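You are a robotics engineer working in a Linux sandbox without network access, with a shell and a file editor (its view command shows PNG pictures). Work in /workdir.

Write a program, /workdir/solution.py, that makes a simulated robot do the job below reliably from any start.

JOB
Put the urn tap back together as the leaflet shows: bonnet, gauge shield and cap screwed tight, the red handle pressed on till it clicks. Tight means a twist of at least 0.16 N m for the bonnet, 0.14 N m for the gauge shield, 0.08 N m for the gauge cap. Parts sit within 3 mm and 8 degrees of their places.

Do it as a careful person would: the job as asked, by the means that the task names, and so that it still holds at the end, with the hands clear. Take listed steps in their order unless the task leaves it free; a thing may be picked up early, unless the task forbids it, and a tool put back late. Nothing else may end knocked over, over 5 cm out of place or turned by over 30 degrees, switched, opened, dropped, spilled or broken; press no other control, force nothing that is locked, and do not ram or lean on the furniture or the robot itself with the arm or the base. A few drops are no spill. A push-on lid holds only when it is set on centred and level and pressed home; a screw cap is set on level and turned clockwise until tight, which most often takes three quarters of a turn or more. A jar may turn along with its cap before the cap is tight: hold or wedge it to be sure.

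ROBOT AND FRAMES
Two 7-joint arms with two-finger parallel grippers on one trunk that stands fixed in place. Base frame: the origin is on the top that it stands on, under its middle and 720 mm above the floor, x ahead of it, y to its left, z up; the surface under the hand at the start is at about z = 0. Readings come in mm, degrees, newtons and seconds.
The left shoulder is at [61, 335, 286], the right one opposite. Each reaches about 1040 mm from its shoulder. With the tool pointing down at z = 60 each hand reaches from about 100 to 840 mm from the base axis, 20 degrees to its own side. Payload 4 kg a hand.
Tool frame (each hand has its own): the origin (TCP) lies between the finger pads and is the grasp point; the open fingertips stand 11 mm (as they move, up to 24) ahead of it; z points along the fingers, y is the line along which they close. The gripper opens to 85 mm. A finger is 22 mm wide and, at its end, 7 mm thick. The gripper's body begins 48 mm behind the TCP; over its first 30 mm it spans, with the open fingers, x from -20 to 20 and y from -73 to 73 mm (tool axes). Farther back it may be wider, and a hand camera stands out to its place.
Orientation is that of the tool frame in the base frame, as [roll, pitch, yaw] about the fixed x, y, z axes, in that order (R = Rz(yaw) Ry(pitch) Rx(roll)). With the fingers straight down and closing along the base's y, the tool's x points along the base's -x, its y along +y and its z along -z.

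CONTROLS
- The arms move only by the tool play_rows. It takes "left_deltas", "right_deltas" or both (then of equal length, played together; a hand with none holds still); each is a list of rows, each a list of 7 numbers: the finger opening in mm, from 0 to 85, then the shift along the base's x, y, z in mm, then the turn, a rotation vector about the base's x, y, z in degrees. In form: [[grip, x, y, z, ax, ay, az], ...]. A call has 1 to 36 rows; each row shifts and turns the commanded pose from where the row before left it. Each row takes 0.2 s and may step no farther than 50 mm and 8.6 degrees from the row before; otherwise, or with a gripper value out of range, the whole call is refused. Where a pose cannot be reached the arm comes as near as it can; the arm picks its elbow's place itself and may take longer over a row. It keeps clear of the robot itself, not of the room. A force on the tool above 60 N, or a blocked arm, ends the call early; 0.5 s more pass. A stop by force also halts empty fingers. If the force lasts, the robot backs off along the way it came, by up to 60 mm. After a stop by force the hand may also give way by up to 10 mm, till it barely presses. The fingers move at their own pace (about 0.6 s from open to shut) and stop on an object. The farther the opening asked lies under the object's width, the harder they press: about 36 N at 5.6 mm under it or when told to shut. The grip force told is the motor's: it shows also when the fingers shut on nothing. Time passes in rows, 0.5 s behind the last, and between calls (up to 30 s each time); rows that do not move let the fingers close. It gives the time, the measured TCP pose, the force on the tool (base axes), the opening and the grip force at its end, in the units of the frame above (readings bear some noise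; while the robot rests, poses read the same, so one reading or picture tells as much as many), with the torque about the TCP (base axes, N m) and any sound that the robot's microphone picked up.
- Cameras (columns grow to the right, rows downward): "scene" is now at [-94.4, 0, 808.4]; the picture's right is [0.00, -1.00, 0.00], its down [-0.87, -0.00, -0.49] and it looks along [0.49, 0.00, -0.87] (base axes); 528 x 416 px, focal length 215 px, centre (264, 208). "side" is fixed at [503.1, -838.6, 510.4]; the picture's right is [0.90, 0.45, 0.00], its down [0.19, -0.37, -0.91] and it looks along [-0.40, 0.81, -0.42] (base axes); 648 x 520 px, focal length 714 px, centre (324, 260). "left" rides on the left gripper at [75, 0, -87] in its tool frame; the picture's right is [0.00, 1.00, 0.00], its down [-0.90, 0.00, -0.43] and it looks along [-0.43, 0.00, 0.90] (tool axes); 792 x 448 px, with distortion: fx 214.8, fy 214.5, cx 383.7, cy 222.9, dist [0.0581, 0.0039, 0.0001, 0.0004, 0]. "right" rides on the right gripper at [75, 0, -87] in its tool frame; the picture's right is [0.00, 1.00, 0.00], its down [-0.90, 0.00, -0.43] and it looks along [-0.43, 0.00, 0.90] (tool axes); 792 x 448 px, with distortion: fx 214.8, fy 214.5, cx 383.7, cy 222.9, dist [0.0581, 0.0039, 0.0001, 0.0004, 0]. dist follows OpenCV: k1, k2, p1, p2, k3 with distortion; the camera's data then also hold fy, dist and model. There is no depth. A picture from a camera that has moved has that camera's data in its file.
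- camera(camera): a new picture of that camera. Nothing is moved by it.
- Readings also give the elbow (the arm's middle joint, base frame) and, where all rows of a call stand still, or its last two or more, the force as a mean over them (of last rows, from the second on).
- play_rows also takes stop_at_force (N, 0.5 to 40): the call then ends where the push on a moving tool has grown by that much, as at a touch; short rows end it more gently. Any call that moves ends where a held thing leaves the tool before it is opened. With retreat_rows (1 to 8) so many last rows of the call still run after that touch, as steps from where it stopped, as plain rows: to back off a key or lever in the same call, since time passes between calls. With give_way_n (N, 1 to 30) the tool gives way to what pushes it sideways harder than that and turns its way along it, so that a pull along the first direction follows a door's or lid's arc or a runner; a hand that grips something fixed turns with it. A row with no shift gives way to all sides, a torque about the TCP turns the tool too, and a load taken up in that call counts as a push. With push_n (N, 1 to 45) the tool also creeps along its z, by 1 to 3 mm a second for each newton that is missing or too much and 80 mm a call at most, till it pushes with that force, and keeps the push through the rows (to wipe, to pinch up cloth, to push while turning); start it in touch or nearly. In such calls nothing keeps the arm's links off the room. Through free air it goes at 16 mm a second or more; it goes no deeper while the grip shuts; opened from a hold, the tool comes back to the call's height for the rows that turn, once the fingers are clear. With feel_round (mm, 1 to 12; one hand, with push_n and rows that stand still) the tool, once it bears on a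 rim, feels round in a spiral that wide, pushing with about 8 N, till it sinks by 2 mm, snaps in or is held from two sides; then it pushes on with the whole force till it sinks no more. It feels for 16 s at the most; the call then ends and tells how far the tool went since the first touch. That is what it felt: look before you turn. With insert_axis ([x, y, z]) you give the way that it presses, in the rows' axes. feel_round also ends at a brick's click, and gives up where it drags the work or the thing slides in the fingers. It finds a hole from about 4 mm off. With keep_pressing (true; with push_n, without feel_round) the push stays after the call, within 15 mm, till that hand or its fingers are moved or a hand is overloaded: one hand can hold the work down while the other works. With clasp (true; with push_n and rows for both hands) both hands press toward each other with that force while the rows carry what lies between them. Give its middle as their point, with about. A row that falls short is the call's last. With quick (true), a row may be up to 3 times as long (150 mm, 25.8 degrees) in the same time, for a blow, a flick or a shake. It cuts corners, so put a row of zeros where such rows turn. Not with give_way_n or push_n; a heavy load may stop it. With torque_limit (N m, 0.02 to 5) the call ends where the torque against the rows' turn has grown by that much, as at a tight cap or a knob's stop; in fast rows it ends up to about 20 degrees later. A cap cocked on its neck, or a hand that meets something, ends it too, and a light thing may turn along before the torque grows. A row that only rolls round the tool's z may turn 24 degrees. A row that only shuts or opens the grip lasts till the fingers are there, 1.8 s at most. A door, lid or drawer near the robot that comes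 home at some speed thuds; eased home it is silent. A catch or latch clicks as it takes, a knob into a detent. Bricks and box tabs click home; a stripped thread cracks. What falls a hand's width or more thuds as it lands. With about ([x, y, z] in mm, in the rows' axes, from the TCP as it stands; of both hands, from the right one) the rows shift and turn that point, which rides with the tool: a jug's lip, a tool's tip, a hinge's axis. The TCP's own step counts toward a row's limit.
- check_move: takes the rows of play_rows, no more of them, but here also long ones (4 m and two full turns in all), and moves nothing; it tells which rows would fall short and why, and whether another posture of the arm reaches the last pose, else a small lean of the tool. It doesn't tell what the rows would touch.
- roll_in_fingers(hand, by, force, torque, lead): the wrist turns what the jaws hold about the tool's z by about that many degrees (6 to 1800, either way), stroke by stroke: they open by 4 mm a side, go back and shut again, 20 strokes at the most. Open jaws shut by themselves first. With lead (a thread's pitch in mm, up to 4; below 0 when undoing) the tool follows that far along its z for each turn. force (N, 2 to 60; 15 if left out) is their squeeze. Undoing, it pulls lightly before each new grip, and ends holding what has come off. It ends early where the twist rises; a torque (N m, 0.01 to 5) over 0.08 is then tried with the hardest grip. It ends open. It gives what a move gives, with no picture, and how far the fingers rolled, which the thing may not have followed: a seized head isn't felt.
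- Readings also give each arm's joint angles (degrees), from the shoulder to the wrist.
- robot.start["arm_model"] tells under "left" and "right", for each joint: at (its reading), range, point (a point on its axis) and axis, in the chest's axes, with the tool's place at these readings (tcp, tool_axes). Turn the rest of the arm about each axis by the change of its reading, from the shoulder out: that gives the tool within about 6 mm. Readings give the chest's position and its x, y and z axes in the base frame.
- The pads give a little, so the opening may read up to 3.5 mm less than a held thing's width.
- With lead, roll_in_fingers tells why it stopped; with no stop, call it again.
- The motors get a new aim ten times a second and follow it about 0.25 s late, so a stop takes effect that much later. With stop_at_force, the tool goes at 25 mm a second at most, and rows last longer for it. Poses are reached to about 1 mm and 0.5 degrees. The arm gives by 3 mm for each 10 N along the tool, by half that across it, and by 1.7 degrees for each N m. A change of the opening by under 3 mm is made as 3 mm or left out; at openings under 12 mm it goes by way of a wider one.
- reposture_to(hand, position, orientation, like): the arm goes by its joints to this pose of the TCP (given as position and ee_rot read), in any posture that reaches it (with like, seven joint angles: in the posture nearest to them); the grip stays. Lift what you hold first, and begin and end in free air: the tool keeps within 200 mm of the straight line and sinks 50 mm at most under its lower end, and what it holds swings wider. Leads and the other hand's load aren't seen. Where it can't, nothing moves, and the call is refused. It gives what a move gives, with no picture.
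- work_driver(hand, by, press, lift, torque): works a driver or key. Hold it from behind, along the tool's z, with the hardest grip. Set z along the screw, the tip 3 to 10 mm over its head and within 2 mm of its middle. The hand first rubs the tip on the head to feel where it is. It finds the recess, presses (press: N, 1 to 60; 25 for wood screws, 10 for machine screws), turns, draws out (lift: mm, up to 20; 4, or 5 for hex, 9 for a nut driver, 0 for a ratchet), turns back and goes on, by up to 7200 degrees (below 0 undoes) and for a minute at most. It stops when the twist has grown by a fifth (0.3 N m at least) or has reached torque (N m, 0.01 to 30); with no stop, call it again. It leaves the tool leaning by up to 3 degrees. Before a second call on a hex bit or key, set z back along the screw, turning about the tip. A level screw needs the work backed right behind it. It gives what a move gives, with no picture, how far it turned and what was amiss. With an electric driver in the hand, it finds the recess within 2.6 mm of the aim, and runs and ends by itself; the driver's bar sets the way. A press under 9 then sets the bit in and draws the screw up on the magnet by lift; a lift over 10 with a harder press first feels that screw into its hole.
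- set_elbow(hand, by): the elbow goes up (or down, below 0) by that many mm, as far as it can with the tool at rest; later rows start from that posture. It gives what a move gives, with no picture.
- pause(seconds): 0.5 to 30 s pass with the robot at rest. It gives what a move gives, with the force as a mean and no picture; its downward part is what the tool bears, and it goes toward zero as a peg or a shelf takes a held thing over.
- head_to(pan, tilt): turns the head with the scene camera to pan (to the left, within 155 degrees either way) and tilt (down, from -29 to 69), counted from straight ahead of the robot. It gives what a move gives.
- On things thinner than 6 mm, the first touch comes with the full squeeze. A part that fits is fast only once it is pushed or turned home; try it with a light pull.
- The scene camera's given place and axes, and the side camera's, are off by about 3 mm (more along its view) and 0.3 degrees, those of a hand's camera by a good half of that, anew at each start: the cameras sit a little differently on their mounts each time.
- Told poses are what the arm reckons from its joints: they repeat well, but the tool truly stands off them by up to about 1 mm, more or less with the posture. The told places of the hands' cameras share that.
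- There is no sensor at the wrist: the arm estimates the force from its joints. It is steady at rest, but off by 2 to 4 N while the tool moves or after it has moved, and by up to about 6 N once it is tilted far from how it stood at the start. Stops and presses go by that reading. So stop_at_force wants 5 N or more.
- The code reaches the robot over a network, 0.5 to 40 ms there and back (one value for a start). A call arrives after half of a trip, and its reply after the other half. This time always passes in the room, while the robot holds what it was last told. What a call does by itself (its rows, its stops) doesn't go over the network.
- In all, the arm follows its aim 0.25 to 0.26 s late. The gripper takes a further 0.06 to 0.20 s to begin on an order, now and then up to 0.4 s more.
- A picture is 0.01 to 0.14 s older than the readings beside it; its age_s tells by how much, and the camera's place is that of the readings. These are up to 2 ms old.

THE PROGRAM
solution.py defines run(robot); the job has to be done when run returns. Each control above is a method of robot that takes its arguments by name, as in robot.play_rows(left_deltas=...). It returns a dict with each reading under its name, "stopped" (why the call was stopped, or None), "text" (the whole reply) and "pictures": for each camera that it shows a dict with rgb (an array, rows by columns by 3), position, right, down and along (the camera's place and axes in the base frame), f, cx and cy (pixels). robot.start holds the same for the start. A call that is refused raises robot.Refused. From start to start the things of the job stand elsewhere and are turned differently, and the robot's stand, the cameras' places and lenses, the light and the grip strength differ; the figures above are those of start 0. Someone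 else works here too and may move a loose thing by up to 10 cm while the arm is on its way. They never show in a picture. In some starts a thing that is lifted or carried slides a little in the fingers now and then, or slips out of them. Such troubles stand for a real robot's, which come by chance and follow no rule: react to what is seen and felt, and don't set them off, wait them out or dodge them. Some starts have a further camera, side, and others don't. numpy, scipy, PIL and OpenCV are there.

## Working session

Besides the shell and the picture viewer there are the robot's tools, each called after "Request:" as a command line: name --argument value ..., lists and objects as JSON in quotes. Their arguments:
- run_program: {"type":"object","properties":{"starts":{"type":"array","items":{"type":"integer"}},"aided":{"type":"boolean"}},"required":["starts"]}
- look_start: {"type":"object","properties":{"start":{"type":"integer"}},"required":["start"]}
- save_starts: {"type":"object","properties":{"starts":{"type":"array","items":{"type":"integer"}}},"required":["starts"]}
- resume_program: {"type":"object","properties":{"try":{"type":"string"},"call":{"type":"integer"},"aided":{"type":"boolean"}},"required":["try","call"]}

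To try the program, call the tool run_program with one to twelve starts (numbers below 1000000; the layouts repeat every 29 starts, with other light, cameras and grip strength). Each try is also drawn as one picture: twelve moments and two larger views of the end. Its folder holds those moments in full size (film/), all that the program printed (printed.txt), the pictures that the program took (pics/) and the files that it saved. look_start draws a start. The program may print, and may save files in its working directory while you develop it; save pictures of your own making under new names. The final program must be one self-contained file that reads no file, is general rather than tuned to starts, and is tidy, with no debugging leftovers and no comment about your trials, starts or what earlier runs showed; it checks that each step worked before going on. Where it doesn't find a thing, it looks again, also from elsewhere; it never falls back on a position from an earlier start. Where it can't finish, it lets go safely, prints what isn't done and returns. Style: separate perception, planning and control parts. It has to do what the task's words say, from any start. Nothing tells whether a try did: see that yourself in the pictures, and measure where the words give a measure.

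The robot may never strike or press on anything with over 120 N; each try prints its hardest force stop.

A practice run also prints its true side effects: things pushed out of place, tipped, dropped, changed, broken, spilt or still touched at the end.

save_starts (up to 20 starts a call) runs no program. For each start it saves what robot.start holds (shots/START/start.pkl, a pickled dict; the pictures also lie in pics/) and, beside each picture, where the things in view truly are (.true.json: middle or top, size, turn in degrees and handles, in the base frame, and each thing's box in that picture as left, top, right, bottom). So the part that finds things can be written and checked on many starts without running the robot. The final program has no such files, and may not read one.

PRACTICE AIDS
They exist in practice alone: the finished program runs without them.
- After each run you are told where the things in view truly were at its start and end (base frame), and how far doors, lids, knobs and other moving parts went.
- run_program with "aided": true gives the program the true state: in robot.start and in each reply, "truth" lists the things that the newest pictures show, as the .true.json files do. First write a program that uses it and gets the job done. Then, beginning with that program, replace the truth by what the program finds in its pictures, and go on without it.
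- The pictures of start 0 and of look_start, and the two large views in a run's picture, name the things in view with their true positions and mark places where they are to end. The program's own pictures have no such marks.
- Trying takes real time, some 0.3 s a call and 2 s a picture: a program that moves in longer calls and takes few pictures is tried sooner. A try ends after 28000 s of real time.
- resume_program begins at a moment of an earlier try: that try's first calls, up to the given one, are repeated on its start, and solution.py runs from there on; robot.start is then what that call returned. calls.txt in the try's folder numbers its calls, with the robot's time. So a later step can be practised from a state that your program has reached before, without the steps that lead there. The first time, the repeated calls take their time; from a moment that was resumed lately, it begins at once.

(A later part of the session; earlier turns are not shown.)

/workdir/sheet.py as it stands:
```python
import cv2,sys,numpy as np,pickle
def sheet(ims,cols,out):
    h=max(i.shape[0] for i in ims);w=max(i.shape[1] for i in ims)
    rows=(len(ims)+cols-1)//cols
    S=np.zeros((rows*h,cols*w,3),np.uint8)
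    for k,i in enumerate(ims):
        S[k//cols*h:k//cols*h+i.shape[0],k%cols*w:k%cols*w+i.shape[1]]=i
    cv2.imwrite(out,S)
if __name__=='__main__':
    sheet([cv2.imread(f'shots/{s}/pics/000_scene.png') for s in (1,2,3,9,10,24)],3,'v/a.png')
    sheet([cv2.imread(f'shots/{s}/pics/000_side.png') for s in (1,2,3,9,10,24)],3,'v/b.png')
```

View /workdir/v/a.png

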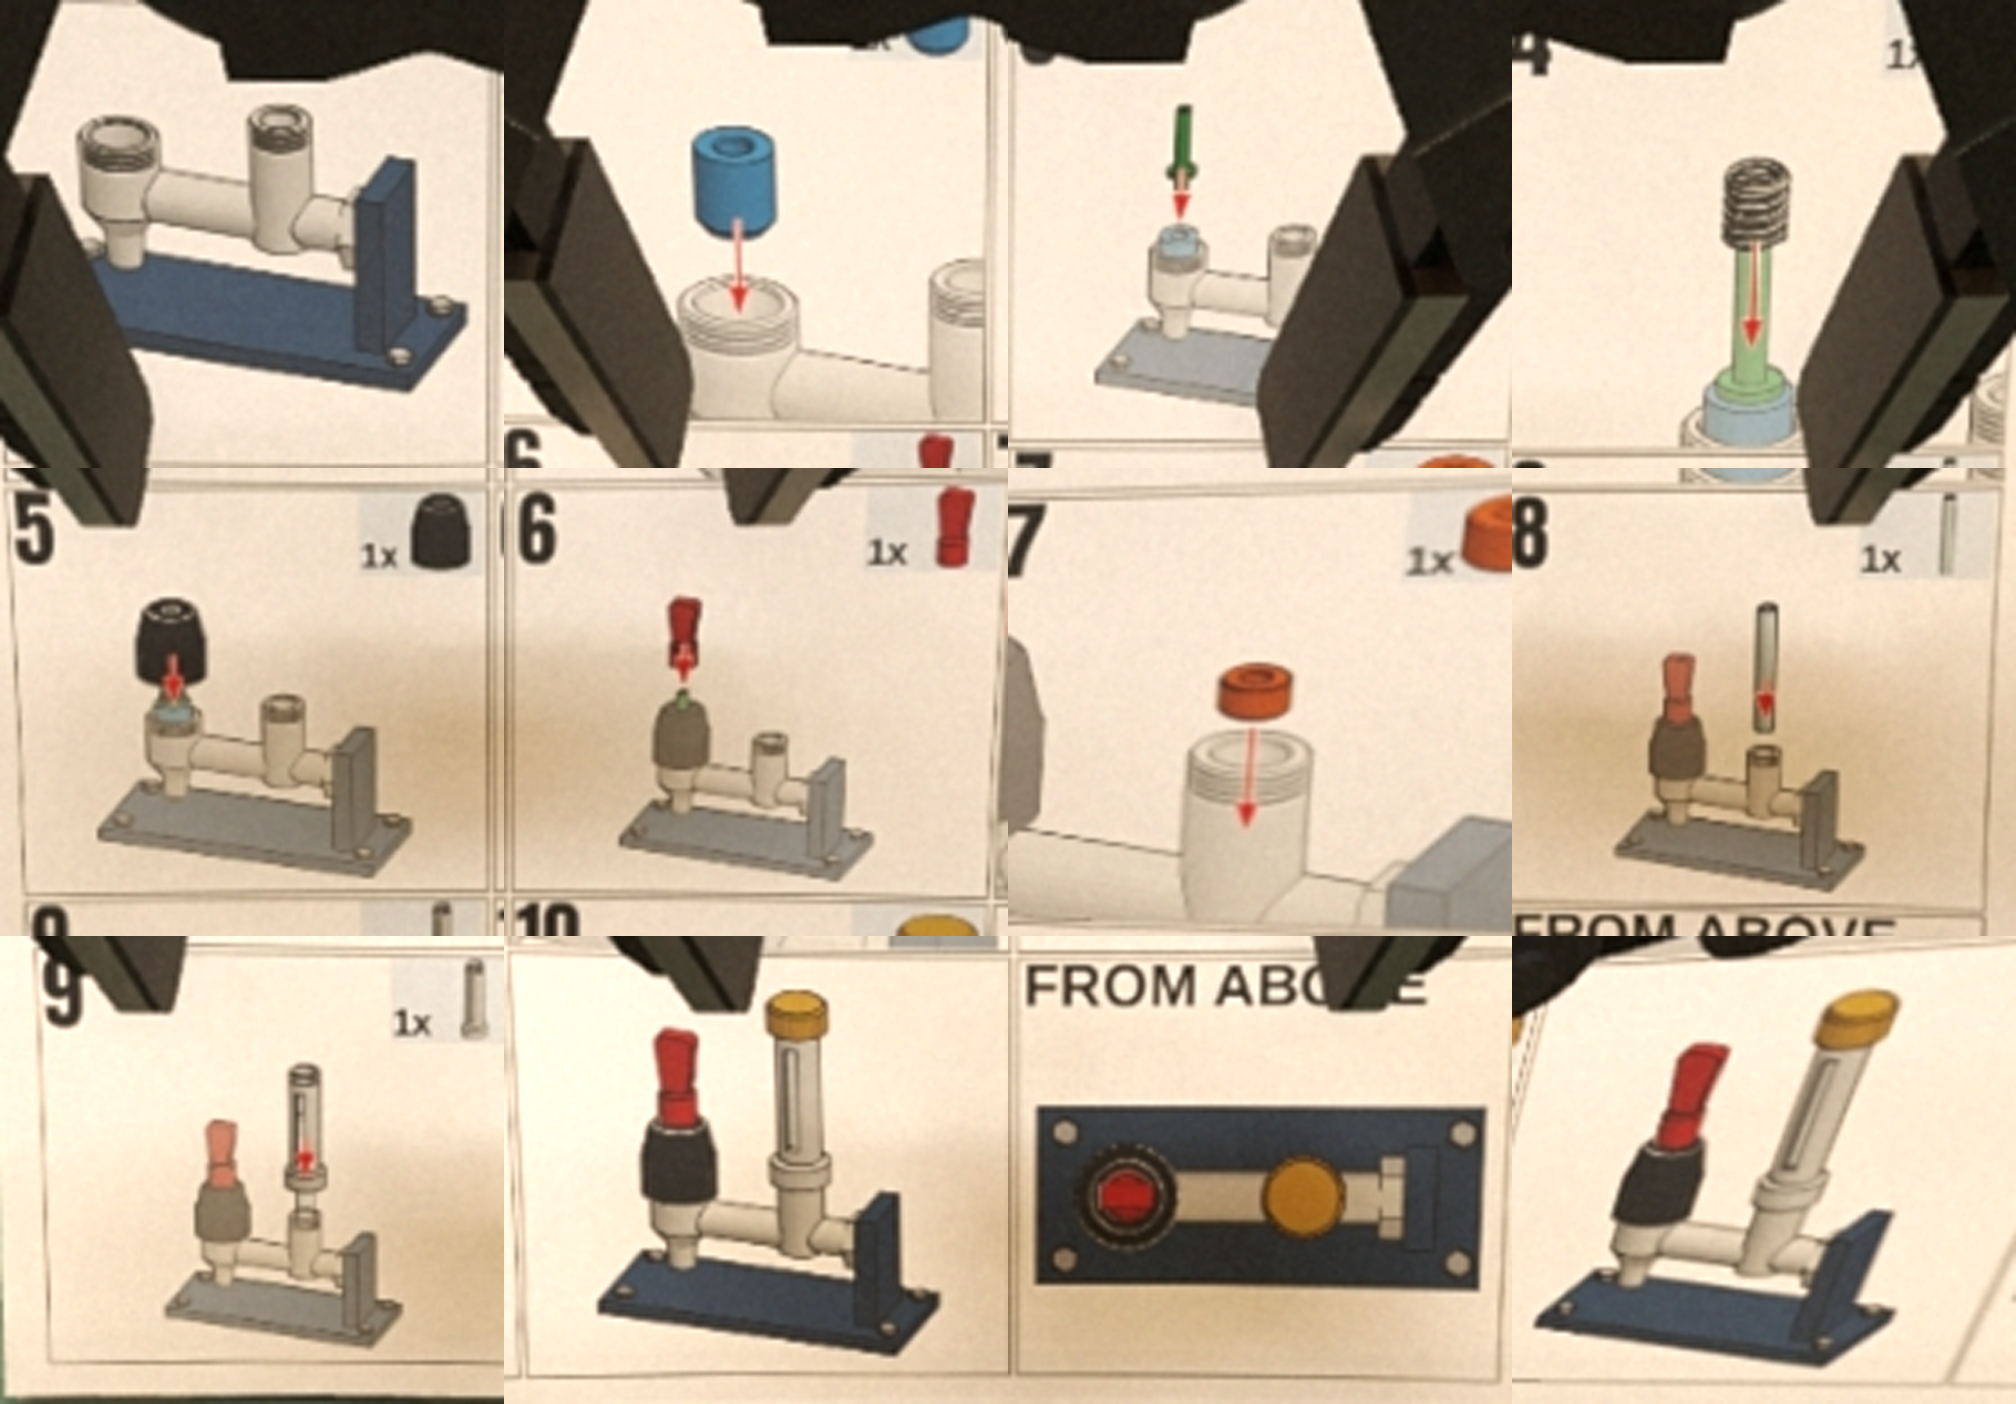

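Request:
run_program --starts '[0]'

```text
start 0: the program ran to its end; ended at 49 s after 47 calls; force stops 0; side effects: none; picture: runs/004_start0/film.png
truly, at the start (base frame, mm): seat cup middle [189.0, -318.0, 11.0], turned 25.0 degrees; valve stem middle [200.0, 214.0, 26.0], turned -23.0 degrees; valve spring middle [101.0, -91.0, 8.0], turned -131.0 degrees; gauge seal middle [194.0, -164.0, 4.0], turned -141.0 degrees; sight tube middle [284.0, 138.0, 54.0], turned -91.0 degrees; bonnet middle [179.0, -99.0, 21.0], turned -130.0 degrees; tap handle middle [218.0, 79.0, 9.0], turned 73.0 degrees; gauge shield middle [403.0, 322.0, 14.0], turned -158.0 degrees; gauge cap middle [247.0, -179.0, 8.0], turned 151.0 degrees; leaflet middle [489.0, -24.0, 133.0], turned -91.0 degrees; wash jet middle [303.0, -375.0, 17.0], turned -91.0 degrees; spacer bush middle [371.0, -367.0, 8.0], turned -91.0 degrees; wash jet middle [258.0, -374.0, 17.0], turned -91.0 degrees; wash jet middle [302.0, -419.0, 17.0], turned -91.0 degrees; wash jet middle [257.0, -418.0, 17.0], turned -91.0 degrees; wash jet middle [213.0, -373.0, 17.0], turned -91.0 degrees
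truly, at the end (base frame, mm): seat cup middle [189.0, -318.0, 11.0], turned 25.0 degrees; valve stem middle [200.0, 214.0, 26.0], turned -23.0 degrees; valve spring middle [101.0, -91.0, 8.0], turned -131.0 degrees; gauge seal middle [194.0, -164.0, 4.0], turned -141.0 degrees; sight tube middle [284.0, 138.0, 54.0], turned -91.0 degrees; bonnet middle [179.0, -99.0, 21.0], turned -130.0 degrees; tap handle middle [218.0, 79.0, 9.0], turned 73.0 degrees; gauge shield middle [403.0, 322.0, 14.0], turned -158.0 degrees; gauge cap middle [338.0, -178.0, 8.0], turned 149.0 degrees; wash jet middle [213.0, -373.0, 17.0], turned -91.0 degrees; wash jet middle [258.0, -374.0, 17.0], turned -91.0 degrees; wash jet middle [303.0, -375.0, 17.0], turned -91.0 degrees; jet block middle [258.0, -396.0, 8.0], turned -91.0 degrees; wash jet middle [212.0, -417.0, 17.0], turned -91.0 degrees; wash jet middle [257.0, -418.0, 17.0], turned -91.0 degrees; wash jet middle [302.0, -419.0, 17.0], turned -91.0 degrees
6.4, 123.8, 83.6, 117.4, 175.5] None
go [403 322  60] | t 26.2 [400.4, 319.8, 60.8] [179.9, -0.1, 99.0] F [-0.5, 1.7, -0.7] M [-0.22, -0.01, 0.04] w 85.3 0.1 q [-37.6, 99.7, -116.4, 124.0, 83.3, 117.4, 175.3] None
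go [403 322 200] | t 27.7 [400.0, 318.3, 65.8] [179.4, -0.5, 98.2] F [-0.9, 0.6, -0.4] M [-0.07, 0.0, 0.01] w 85.3 0.0 q [-37.0, 98.7, -116.6, 124.2, 82.7, 117.4, 175.0] None
go [400 322 300] | t 30.4 [399.6, 322.3, 300.4] [-179.9, 0.3, -179.7] F [0.5, -0.4, -1.3] M [0.03, 0.07, -0.04] w 85.3 0.1 q [-52.0, 51.1, -111.4, 100.8, 47.4, 99.0, 119.6] None
go [ 250 -200  200] | t 32.0 [250.2, -200.7, 200.2] [-179.8, 0.1, 180.0] F [2.1, -0.2, 0.9] M [0.09, 0.31, 0.12] w 85.3 0.1 q [122.2, -18.6, 73.0, 132.3, 22.0, 55.5, 116.9] None
go [ 255 -179   50] | t 33.8 [254.3, -177.9, 50.0] [179.9, -0.1, 180.0] F [2.1, 0.4, 0.7] M [-0.01, 0.4, 0.22] w 85.3 0.0 q [175.5, -36.2, 127.9, 143.7, 68.1, 30.0, 73.3] None
go [ 200 -164   40] | t 34.7 [242.0, -174.3, 48.1] [180.0, 0.0, -179.9] F [1.6, 0.3, 0.9] M [0.0, 0.33, 0.22] w 85.3 0.0 q [175.4, -39.2, 122.6, 145.2, 73.1, 33.8, 64.3] None
go [ 200 -164  100] | t 36.0 [200.6, -163.3, 100.3] [-180.0, -0.4, -179.9] F [0.8, -0.4, -0.5] M [0.07, 0.2, 0.13] w 85.3 0.0 q [175.1, -22.3, 117.4, 144.9, 40.1, 30.9, 88.3] None
go [200 -99  70] | t 37.5 [200.4, -140.3, 89.8] [180.0, -0.2, -179.9] F [0.3, -0.4, 0.3] M [-0.01, 0.2, 0.07] w 85.3 0.1 q [175.3, -47.4, 94.4, 143.1, 63.6, 54.7, 51.9] None
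go [255 -99  70] | t 38.2 [211.0, -132.8, 86.7] [179.5, -0.2, 179.6] F [1.0, -0.2, 0.7] M [-0.09, 0.24, 0.14] w 85.3 0.0 q [175.1, -48.5, 95.8, 141.6, 64.8, 55.0, 53.0] None
go [200 -99 100] | t 39.0 [210.9, -131.7, 86.5] [179.5, -0.2, 179.6] F [1.2, 0.3, 0.8] M [-0.14, 0.28, 0.13] w 85.3 0.1 q [175.2, -50.6, 93.9, 141.5, 65.6, 57.5, 51.3] None
go [ 120 -100   70] | t 39.8 [210.2, -131.9, 87.3] [179.5, -0.2, 179.1] F [1.0, -0.1, 0.2] M [-0.06, 0.25, 0.12] w 85.3 0.0 q [175.3, -50.4, 93.9, 141.6, 65.4, 57.3, 50.8] None
go [101 -91  40] | t 40.6 [210.1, -131.8, 87.2] [179.5, -0.2, 178.6] F [1.0, -0.2, 0.5] M [-0.03, 0.18, 0.18] w 85.3 0.0 q [175.3, -50.3, 94.0, 141.6, 65.4, 57.2, 50.3] None
go [ 200 -200  150] | t 42.7 [199.7, -200.7, 149.1] [179.9, 0.2, 120.0] F [0.9, -0.4, 0.1] M [-0.13, 0.18, -0.07] w 85.3 0.0 q [144.4, -32.0, 75.0, 144.1, 40.3, 52.8, 20.9] None
go [ 200 -318   50] | t 48.7 [199.6, -216.9, 135.7] [-179.9, 0.2, 116.0] F [0.8, 0.2, -0.2] M [-0.12, 0.23, 0.23] w 85.3 0.0 q [54.9, 0.4, 16.4, 145.9, 0.0, 33.9, 77.5] None
```

```bash
cd /workdir; cut -c1-260 runs/004_start0/printed.txt | head -20;  python3 -c "
import cv2,glob
from sheet import sheet
fs=sorted(glob.glob('runs/004_start0/pics/0*_left.png'))[1:]+sorted(glob.glob('runs/004_start0/pics/0*_right.png'))[1:]
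print(fs)
ims=[cv2.imread(f)[::-1,::-1] for f in fs]
sheet(ims[:6],2,'v/a.png'); sheet(ims[6:12],2,'v/b.png')
"
```

```text
go [330 100 330] | t 2.3 [330.7, 99.2, 329.8] [180.0, 0.1, -179.9] F [-0.8, 0.5, -0.4] M [-0.16, -0.11, -0.05] w 85.3 0.1 q [8.4, 9.1, -37.3, 94.4, 5.7, 78.3, 133.4] None
go [280  30 200] | t 3.7 [279.9, 30.5, 199.7] [179.9, 0.0, -179.9] F [-0.3, 1.4, 0.7] M [-0.2, 0.04, 0.11] w 85.3 0.1 q [24.2, 20.3, -38.3, 108.4, 15.0, 56.5, 110.7] None
go [355  30  90] | t 4.8 [354.8, 30.0, 89.0] [-179.9, -0.3, 179.7] F [-0.9, 0.2, 0.5] M [-0.08, -0.16, 0.07] w 85.3 0.0 q [24.7, 36.0, -29.8, 108.1, 25.2, 42.6, 111.5] None
go [355 -35  90] | t 6.5 [355.6, -34.8, 91.0] [179.8, 0.0, -179.9] F [-0.1, 0.5, -0.5] M [-0.09, 0.04, 0.0] w 85.3 0.0 q [32.3, 40.3, -29.2, 98.2, 25.1, 48.2, 107.2] None
go [300 -35  90] | t 8.3 [299.2, -35.1, 90.4] [-179.7, 0.3, -179.9] F [0.9, 1.1, -0.2] M [-0.02, 0.08, -0.02] w 85.3 0.0 q [36.9, 36.9, -29.3, 105.5, 25.4, 43.7, 100.0] None
go [275  30  90] | t 9.4 [275.7, 29.8, 90.0] [-179.9, -0.3, -180.0] F [-0.6, 0.3, -0.1] M [-0.07, -0.08, 0.07] w 85.3 0.0 q [31.5, 31.4, -30.8, 117.6, 25.4, 37.6, 100.9] None
go [215  30 150] | t 10.4 [213.9, 29.7, 149.9] [-179.9, 0.4, 179.9] F [-0.2, -0.3, -0.8] M [0.08, -0.02, 0.01] w 85.3 0.0 q [34.9, 20.8, -35.8, 119.2, 17.7, 44.8, 98.6] None
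go [230  79  50] | t 11.5 [230.0, 79.0, 49.7] [179.7, -0.2, -180.0] F [0.2, 0.5, 1.0] M [-0.08, 0.04, 0.04] w 85.3 0.0 q [37.5, 31.2, -24.0, 131.4, 32.1, 23.3, 91.6] None
go [230  79 150] | t 12.7 [230.8, 78.4, 150.4] [-180.0, 0.0, 179.9] F [-0.6, 1.6, -1.0] M [-0.23, -0.09, -0.1] w 85.3 0.0 q [24.7, 17.2, -37.7, 124.4, 15.4, 42.9, 107.5] None
go [220 214 150] | t 14.1 [219.8, 214.6, 149.5] [-179.9, 0.1, -180.0] F [-0.8, -0.5, -0.1] M [0.07, -0.09, 0.01] w 85.3 0.0 q [-1.3, 1.7, -36.9, 140.7, 1.5, 37.8, 143.2] None
go [220 214  80] | t 16.5 [220.5, 213.9, 102.0] [-180.0, 0.1, -180.0] F [-1.1, 0.2, 1.2] M [-0.13, -0.09, -0.03] w 85.3 0.0 q [-21.2, 30.8, -77.0, 145.1, 51.6, 39.6, 82.2] None
go [220 214 150] | t 17.5 [220.3, 214.2, 149.6] [-180.0, -0.1, -180.0] F [-0.2, 0.5, -1.1] M [-0.08, -0.04, 0.08] w 85.3 0.0 q [-36.7, 29.2, -95.4, 139.7, 38.9, 50.5, 93.3] None
go [400 322 150] | t 19.2 [399.7, 323.0, 150.4] [-180.0, -0.3, -179.9] F [-1.0, -0.4, 0.5] M [-0.02, -0.22, 0.13] w 85.3 0.1 q [-50.1, 47.4, -83.9, 117.6, 52.0, 67.6, 122.8] None
go [450 322  60] | t 21.1 [449.8, 321.8, 61.3] [179.9, 0.1, -179.9] F [-1.2, -0.5, 0.2] M [0.07, -0.13, 0.0] w 85.3 0.1 q [-40.9, 57.5, -70.4, 114.7, 65.2, 61.3, 118.3] None
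go [403 322  60] | t 23.5 [402.3, 321.2, 59.5] [180.0, 0.3, 111.6] F [0.4, -0.2, -0.2] M [0.16, 0.06, 0.16] w 85.3 0.1 q [-45.6, 64.8, -81.9, 123.5, 72.4, 69.7, 175.4] None
go [403 322  60] | t 25.4 [401.4, 319.9, 59.7] [179.9, -0.1, 99.0] F [-0.7, 1.5, 0.3] M [-0.23, -0.08, 0.05] w 85.3 0.1 q [-37.6, 99.9, -116.4, 123.8, 83.6, 117.4, 175.5] None
go [403 322  60] | t 26.2 [400.4, 319.8, 60.8] [179.9, -0.1, 99.0] F [-0.5, 1.7, -0.7] M [-0.22, -0.01, 0.04] w 85.3 0.1 q [-37.6, 99.7, -116.4, 124.0, 83.3, 117.4, 175.3] None
go [403 322 200] | t 27.7 [400.0, 318.3, 65.8] [179.4, -0.5, 98.2] F [-0.9, 0.6, -0.4] M [-0.07, 0.0, 0.01] w 85.3 0.0 q [-37.0, 98.7, -116.6, 124.2, 82.7, 117.4, 175.0] None
go [400 322 300] | t 30.4 [399.6, 322.3, 300.4] [-179.9, 0.3, -179.7] F [0.5, -0.4, -1.3] M [0.03, 0.07, -0.04] w 85.3 0.1 q [-52.0, 51.1, -111.4, 100.8, 47.4, 99.0, 119.6] None
go [ 250 -200  200] | t 32.0 [250.2, -200.7, 200.2] [-179.8, 0.1, 180.0] F [2.1, -0.2, 0.9] M [0.09, 0.31, 0.12] w 85.3 0.1 q [122.2, -18.6, 73.0, 132.3, 22.0, 55.5, 116.9] None
['runs/004_start0/pics/004_left.png', 'runs/004_start0/pics/007_left.png', 'runs/004_start0/pics/009_left.png', 'runs/004_start0/pics/011_left.png', 'runs/004_start0/pics/014_left.png', 'runs/004_start0/pics/019_left.png', 'runs/004_start0/pics/024_left.png', 'runs/004_start0/pics/027_left.png', 'runs/004_start0/pics/029_left.png', 'runs/004_start0/pics/031_left.png', 'runs/004_start0/pics/037_right.png', 'runs/004_start0/pics/039_right.png', 'runs/004_start0/pics/043_right.png', 'runs/004_start0/pics/045_right.png', 'runs/004_start0/pics/048_right.png', 'runs/004_start0/pics/050_right.png', 'runs/004_start0/pics/055_right.png']
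```

View /workdir/v/a.png

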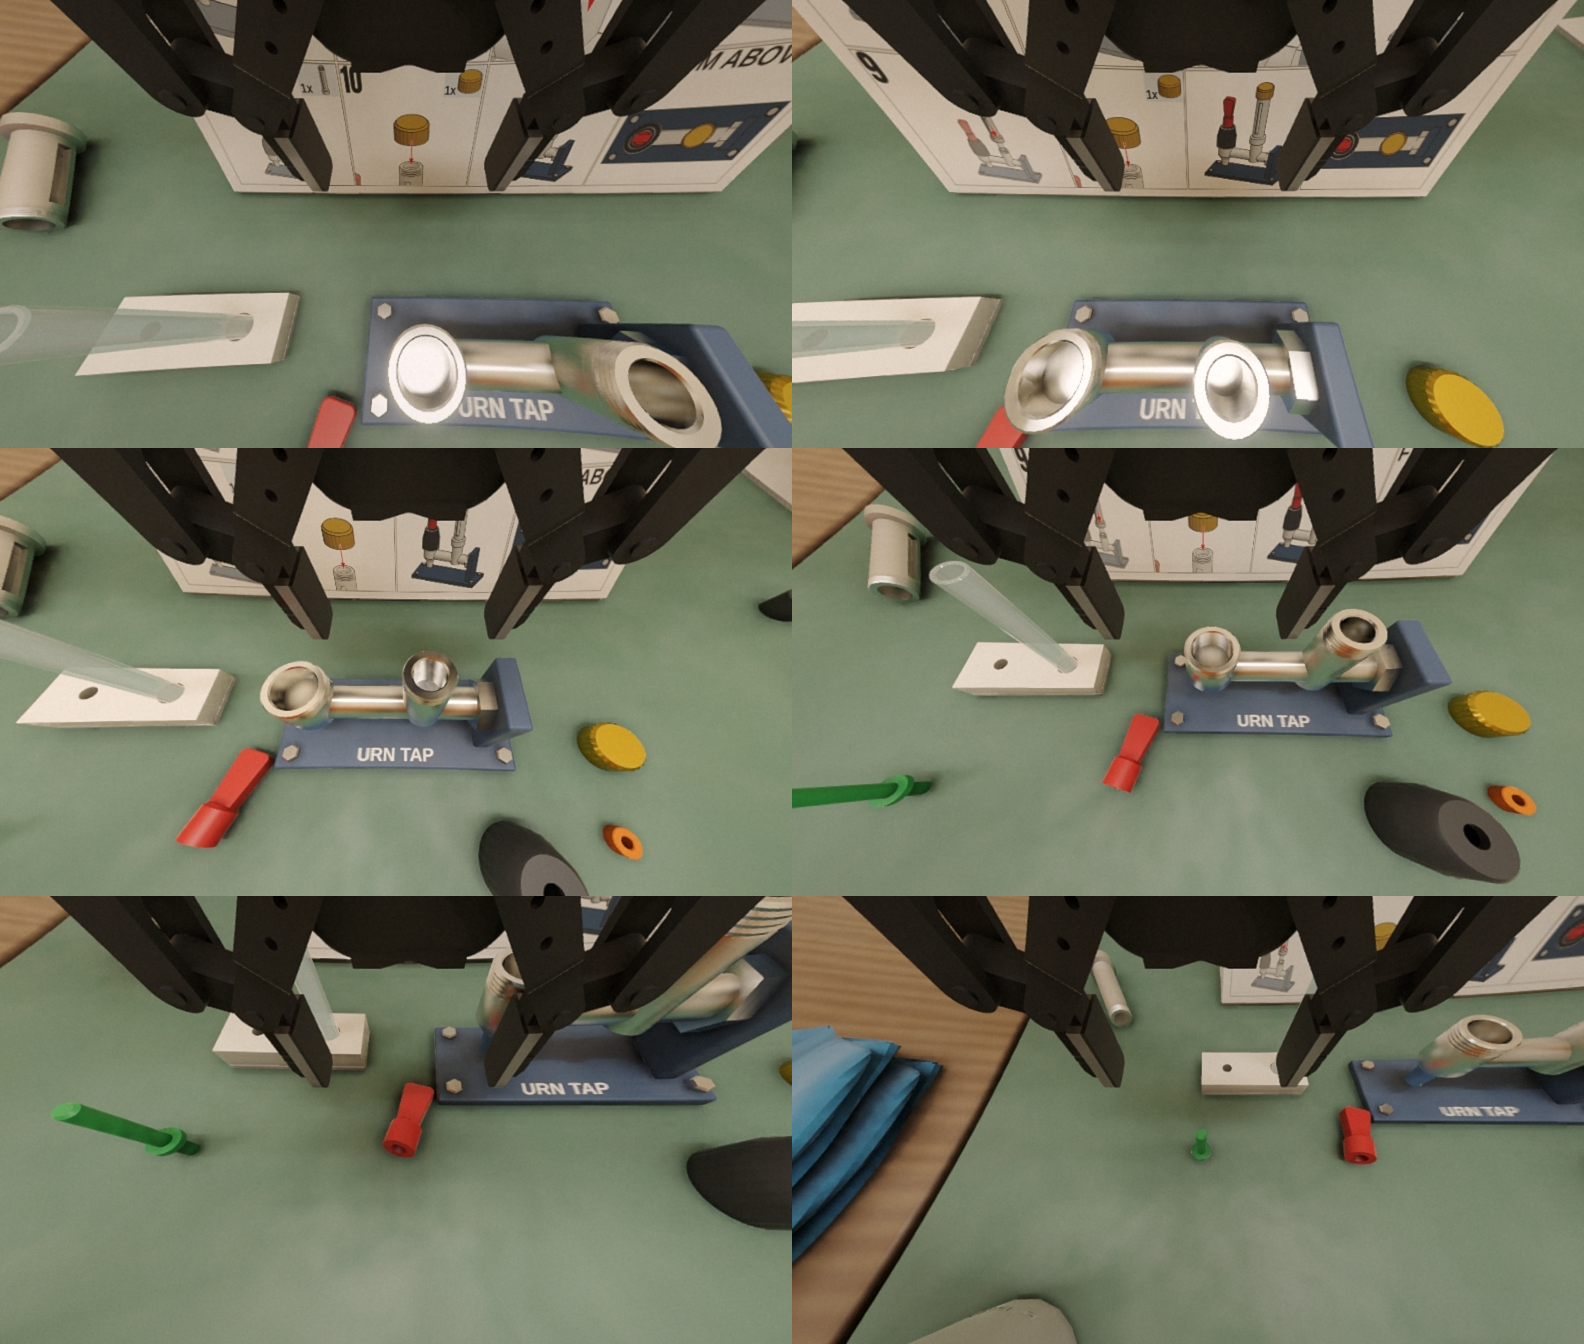

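View /workdir/v/b.png

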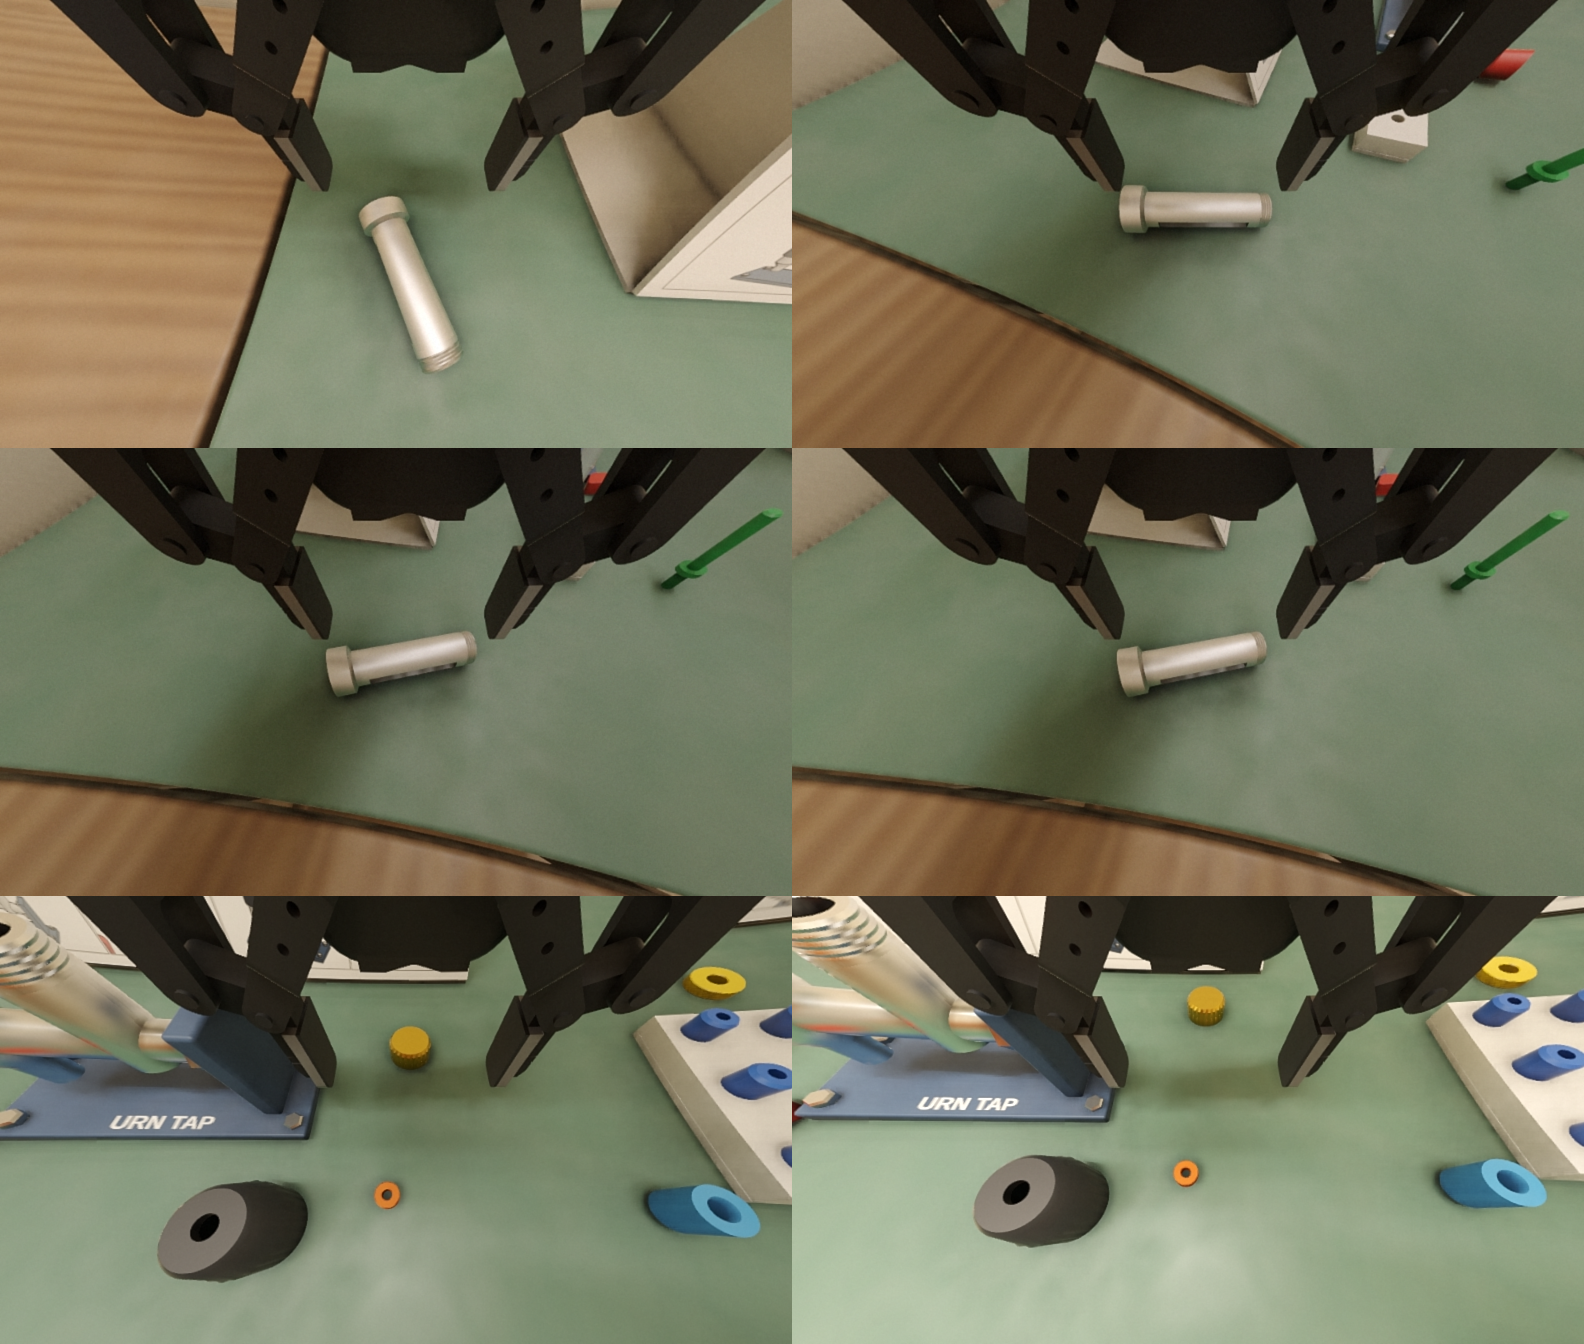

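```bash
cd /workdir; cat > t1.py <<'E'
import pickle,os,numpy as np
from scipy.spatial.transform import Rotation as Rot
np.set_printoptions(precision=3,suppress=True,linewidth=200)
for s in range(29):
    if not os.path.exists(f'shots/{s}'): continue
    d=pickle.load(open(f'shots/{s}/start.pkl','rb'))
    o=[]
    for h in ('left','right'):
        p=d['pictures'][h]; R=Rot.from_euler('xyz',d[h+'_ee_rot'],degrees=True)
        o+=[R.inv().apply(p['position']-d[h+'_position']).round(1),R.inv().apply(p['along']),p['f'],p['cx'],p['cy'],p['dist'][:2]]
    if s<8 or s>23: print(s,*o,d['pictures']['scene']['f'],d['pictures']['scene']['position'],d['left_joint angles'],d['right_joint angles'])
# zero-pose model
for s in (0,1,9):
  d=pickle.load(open(f'shots/{s}/start.pkl','rb'))
  for h in ('left','right'):
    m=d['arm_model'][h]
    P=np.array(m['point']);A=np.array(m['axis']);A/=np.linalg.norm(A,axis=1)[:,None];t=np.array(m['tcp']);T=np.array(m['tool_axes'])
    for j in range(7):
        R=Rot.from_rotvec(-np.radians(m['at'][j])*A[j])
        P[j+1:]=R.apply(P[j+1:]-P[j])+P[j] if j<6 else P[j+1:]
        if j<6:A[j+1:]=R.apply(A[j+1:])
        t=R.apply(t-P[j])+P[j];T=R.apply(T)
    print(s,h,P.round(1).tolist(),A.round(2).tolist(),t,T.round(2).tolist())
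E
python3 t1.py
```

```text
0 [ 74.4   0.4 -86.8] [-0.431 -0.001  0.902] 214.8 383.7 222.9 [0.058 0.004] [ 74.7   0.6 -88. ] [-0.431  0.001  0.902] 214.8 383.7 222.9 [0.058 0.004] 215.2 [-94.4   0.  808.4] [11.1, 34.5, -30.6, 62.8, 16.8, 86.7, 141.9] [108.7, -31.6, 63.9, 100.7, 28.1, 93.8, 133.5]
1 [ 74.5   0.2 -86.6] [-0.43   0.002  0.903] 214.8 383.7 222.9 [0.058 0.004] [ 74.5   0.8 -88.1] [-0.43   0.001  0.903] 214.8 383.7 222.9 [0.058 0.004] 218.7 [-102.9   18.   803.1] [15.4, 8.6, -23.9, 86.4, 3.5, 85.8, 140.6] [119.4, -31.4, 74.9, 104.1, 30.3, 85.6, 130.5]
2 [ 74.6   0.1 -86.8] [-0.43   0.     0.903] 214.8 383.7 222.9 [0.058 0.004] [ 74.7   0.7 -88. ] [-0.43   0.001  0.903] 214.8 383.7 222.9 [0.058 0.004] 217.1 [-104.6   14.6  801. ] [33.1, 25.9, -6.0, 58.7, 2.6, 95.4, 141.8] [0.8, 7.3, 33.1, 93.5, -4.0, 80.3, -147.2]
3 [ 74.5   0.1 -86.6] [-0.431  0.001  0.902] 214.8 383.7 222.9 [0.058 0.004] [ 74.5   1.  -88. ] [-0.43   0.     0.903] 214.8 383.7 222.9 [0.058 0.004] 235.8 [-95.7   1.1 807. ] [33.4, 28.8, -10.4, 54.4, 5.0, 97.1, 138.2] [-6.5, 8.9, 27.4, 87.2, -4.0, 84.8, -145.9]
4 [ 74.6   0.2 -86.8] [-0.432 -0.     0.902] 214.8 383.7 222.9 [0.058 0.004] [ 74.7   0.8 -88.1] [-0.432 -0.001  0.902] 214.8 383.7 222.9 [0.058 0.004] 214.6 [-93.   -5.8 810. ] [28.3, 39.8, -12.9, 46.6, 8.3, 94.2, 142.3] [45.5, 21.1, 81.4, 93.5, -20.9, 83.6, -142.2]
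5 [ 74.6   0.  -86.8] [-0.429 -0.     0.903] 214.8 383.7 222.9 [0.058 0.004] [ 74.5   0.6 -88. ] [-0.43  -0.     0.903] 214.8 383.7 222.9 [0.058 0.004] 240.3 [-104.4    5.8  800. ] [-6.5, 19.7, -43.7, 88.1, 13.8, 77.7, 141.5] [-26.2, 18.4, -62.9, 88.2, 16.4, 83.5, 142.7]
6 [ 74.4   0.2 -86.6] [-0.43  -0.     0.903] 214.8 383.7 222.9 [0.058 0.004] [ 74.4   1.  -88.2] [-0.43  -0.001  0.903] 214.8 383.7 222.9 [0.058 0.004] 254.0 [-99.   -5.9 804.4] [-4.5, 15.8, -38.1, 82.2, 9.7, 85.4, 146.7] [-37.3, 19.7, -76.2, 86.5, 19.0, 88.5, 141.5]
7 [ 74.5   0.3 -86.7] [-0.429  0.001  0.903] 214.8 383.7 222.9 [0.058 0.004] [ 74.4   0.6 -88.2] [-0.428  0.001  0.904] 214.8 383.7 222.9 [0.058 0.004] 267.6 [-107.1   -3.9  797.9] [31.1, 41.5, -10.1, 45.0, 6.7, 93.9, 141.7] [-131.2, -40.8, -67.3, 100.8, -37.4, 96.0, -114.6]
24 [ 74.4   0.2 -86.6] [-0.431  0.001  0.902] 214.8 383.7 222.9 [0.058 0.004] [ 74.9   0.6 -88. ] [-0.43   0.001  0.903] 214.8 383.7 222.9 [0.058 0.004] 219.3 [-125.5   43.9  799.9] [-0.5, 2.0, 23.0, 93.5, -0.8, 84.7, -156.5] [45.6, 21.7, -0.7, 84.1, 0.3, 74.2, 133.6]
25 [ 74.6  -0.  -86.9] [-0.431  0.     0.902] 214.8 383.7 222.9 [0.058 0.004] [ 74.5   0.8 -88.2] [-0.431  0.     0.903] 214.8 383.7 222.9 [0.058 0.004] 237.0 [-104.1   -1.8  800. ] [15.7, 9.3, -24.5, 85.8, 3.9, 85.7, 139.7] [-45.6, 40.7, -89.0, 94.0, 40.8, 86.3, 133.6]
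26 [ 74.6  -0.2 -86.7] [-0.429  0.002  0.903] 214.8 383.7 222.9 [0.058 0.004] [ 74.6   0.6 -88.1] [-0.43   0.002  0.903] 214.8 383.7 222.9 [0.058 0.004] 238.6 [-103.    -1.1  800.8] [35.9, 27.5, -3.8, 58.7, 1.8, 93.9, 140.9] [103.6, -32.5, 59.1, 101.1, 27.7, 96.3, 134.2]
27 [ 74.5   0.2 -86.5] [-0.431  0.001  0.902] 214.8 383.7 222.9 [0.058 0.004] [ 74.4   0.7 -88. ] [-0.431 -0.     0.903] 214.8 383.7 222.9 [0.058 0.004] 228.7 [-104.2   -3.1  799.9] [-21.1, 28.1, -56.0, 79.9, 23.2, 84.0, 145.9] [19.1, 10.9, -22.2, 88.3, 4.2, 81.6, 138.4]
28 [ 74.6   0.1 -86.5] [-0.431 -0.001  0.903] 214.8 383.7 222.9 [0.058 0.004] [ 74.1   1.  -88.1] [-0.43  -0.001  0.903] 214.8 383.7 222.9 [0.058 0.004] 250.7 [-104.2    2.2  800. ] [-34.7, 32.2, -76.9, 79.7, 31.3, 91.9, 141.3] [-3.9, 20.0, -39.7, 91.7, 13.2, 73.1, 142.0]
0 left [[60.0, 330.0, -128.3], [60.0, 335.4, -0.0], [60.0, 341.7, 210.5], [60.0, 335.3, 420.8], [60.0, 329.0, 629.2], [60.0, 328.8, 735.1], [59.9, 328.7, 902.5]] [[0.0, 0.0, -1.0], [-0.0, 1.0, 0.0], [-0.0, -0.0, 1.0], [-0.0, 1.0, -0.0], [-0.0, -0.0, 1.0], [-0.0, 1.0, -0.0], [-0.0, 0.0, 1.0]] [  59.916  328.672 1044.585] [[-1.0, -0.0, -0.0], [0.0, -1.0, 0.0], [-0.0, 0.0, 1.0]]
0 right [[60.0, -330.0, -128.3], [60.0, -335.4, 0.0], [60.0, -341.8, 210.4], [59.9, -335.4, 420.8], [60.0, -329.0, 629.2], [59.9, -328.9, 735.2], [59.9, -328.7, 902.7]] [[0.0, 0.0, 1.0], [-0.0, 1.0, 0.0], [0.0, 0.0, -1.0], [-0.0, 1.0, 0.0], [0.0, 0.0, -1.0], [-0.0, 1.0, 0.0], [0.0, 0.0, -1.0]] [  59.931 -328.746 1044.659] [[-1.0, -0.0, -0.0], [0.0, -1.0, -0.0], [-0.0, -0.0, 1.0]]
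1 left [[60.0, 330.0, -128.3], [60.0, 335.4, 0.0], [59.9, 341.7, 210.4], [59.9, 335.3, 420.8], [60.0, 329.0, 629.2], [59.9, 328.9, 735.2], [59.9, 328.7, 902.7]] [[0.0, 0.0, -1.0], [0.0, 1.0, 0.0], [-0.0, -0.0, 1.0], [-0.0, 1.0, -0.0], [-0.0, 0.0, 1.0], [0.0, 1.0, -0.0], [0.0, 0.0, 1.0]] [  59.923  328.65  1044.731] [[-1.0, -0.0, 0.0], [0.0, -1.0, 0.0], [0.0, 0.0, 1.0]]
1 right [[60.0, -330.0, -128.3], [60.0, -335.4, 0.0], [60.1, -341.7, 210.4], [60.1, -335.4, 420.7], [60.1, -329.1, 629.2], [60.1, -328.9, 735.1], [60.1, -328.7, 902.5]] [[0.0, 0.0, 1.0], [0.0, 1.0, 0.0], [0.0, 0.0, -1.0], [0.0, 1.0, 0.0], [0.0, 0.0, -1.0], [0.0, 1.0, -0.0], [-0.0, 0.0, -1.0]] [  60.145 -328.675 1044.607] [[-1.0, 0.0, 0.0], [-0.0, -1.0, -0.0], [0.0, -0.0, 1.0]]
9 left [[60.0, 330.0, -128.3], [60.0, 335.4, 0.0], [60.1, 341.8, 210.4], [60.0, 335.4, 420.8], [60.0, 329.1, 629.2], [60.1, 328.9, 735.1], [60.0, 328.7, 902.5]] [[0.0, 0.0, -1.0], [-0.0, 1.0, 0.0], [0.0, 0.0, 1.0], [0.0, 1.0, 0.0], [0.0, -0.0, 1.0], [0.0, 1.0, -0.0], [0.0, 0.0, 1.0]] [  59.976  328.675 1044.569] [[-1.0, -0.0, 0.0], [0.0, -1.0, 0.0], [0.0, 0.0, 1.0]]
9 right [[60.0, -330.0, -128.3], [60.0, -335.4, 0.0], [60.0, -341.7, 210.4], [60.0, -335.4, 420.8], [59.9, -329.0, 629.1], [60.0, -328.8, 735.1], [60.0, -328.6, 902.5]] [[0.0, 0.0, 1.0], [-0.0, 1.0, 0.0], [-0.0, 0.0, -1.0], [-0.0, 1.0, -0.0], [0.0, -0.0, -1.0], [-0.0, 1.0, -0.0], [0.0, -0.0, -1.0]] [  59.939 -328.516 1044.635] [[-1.0, -0.0, -0.0], [0.0, -1.0, 0.0], [-0.0, 0.0, 1.0]]
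```

```bash
cd /workdir; python3 -c "
import cv2,glob,numpy as np
from sheet import sheet
ims=[cv2.resize(cv2.convertScaleAbs(cv2.imread(f'shots/{s}/pics/000_{h}.png')[230:448,150:620],alpha=1.8),None,fx=1.7,fy=1.7,interpolation=cv2.INTER_CUBIC) for s,h in ((0,'left'),(3,'left'),(7,'left'),(3,'right'),(12,'right'),(20,'right'))]
sheet(ims,2,'v/a.png')
"
```

```text
(no output)
```

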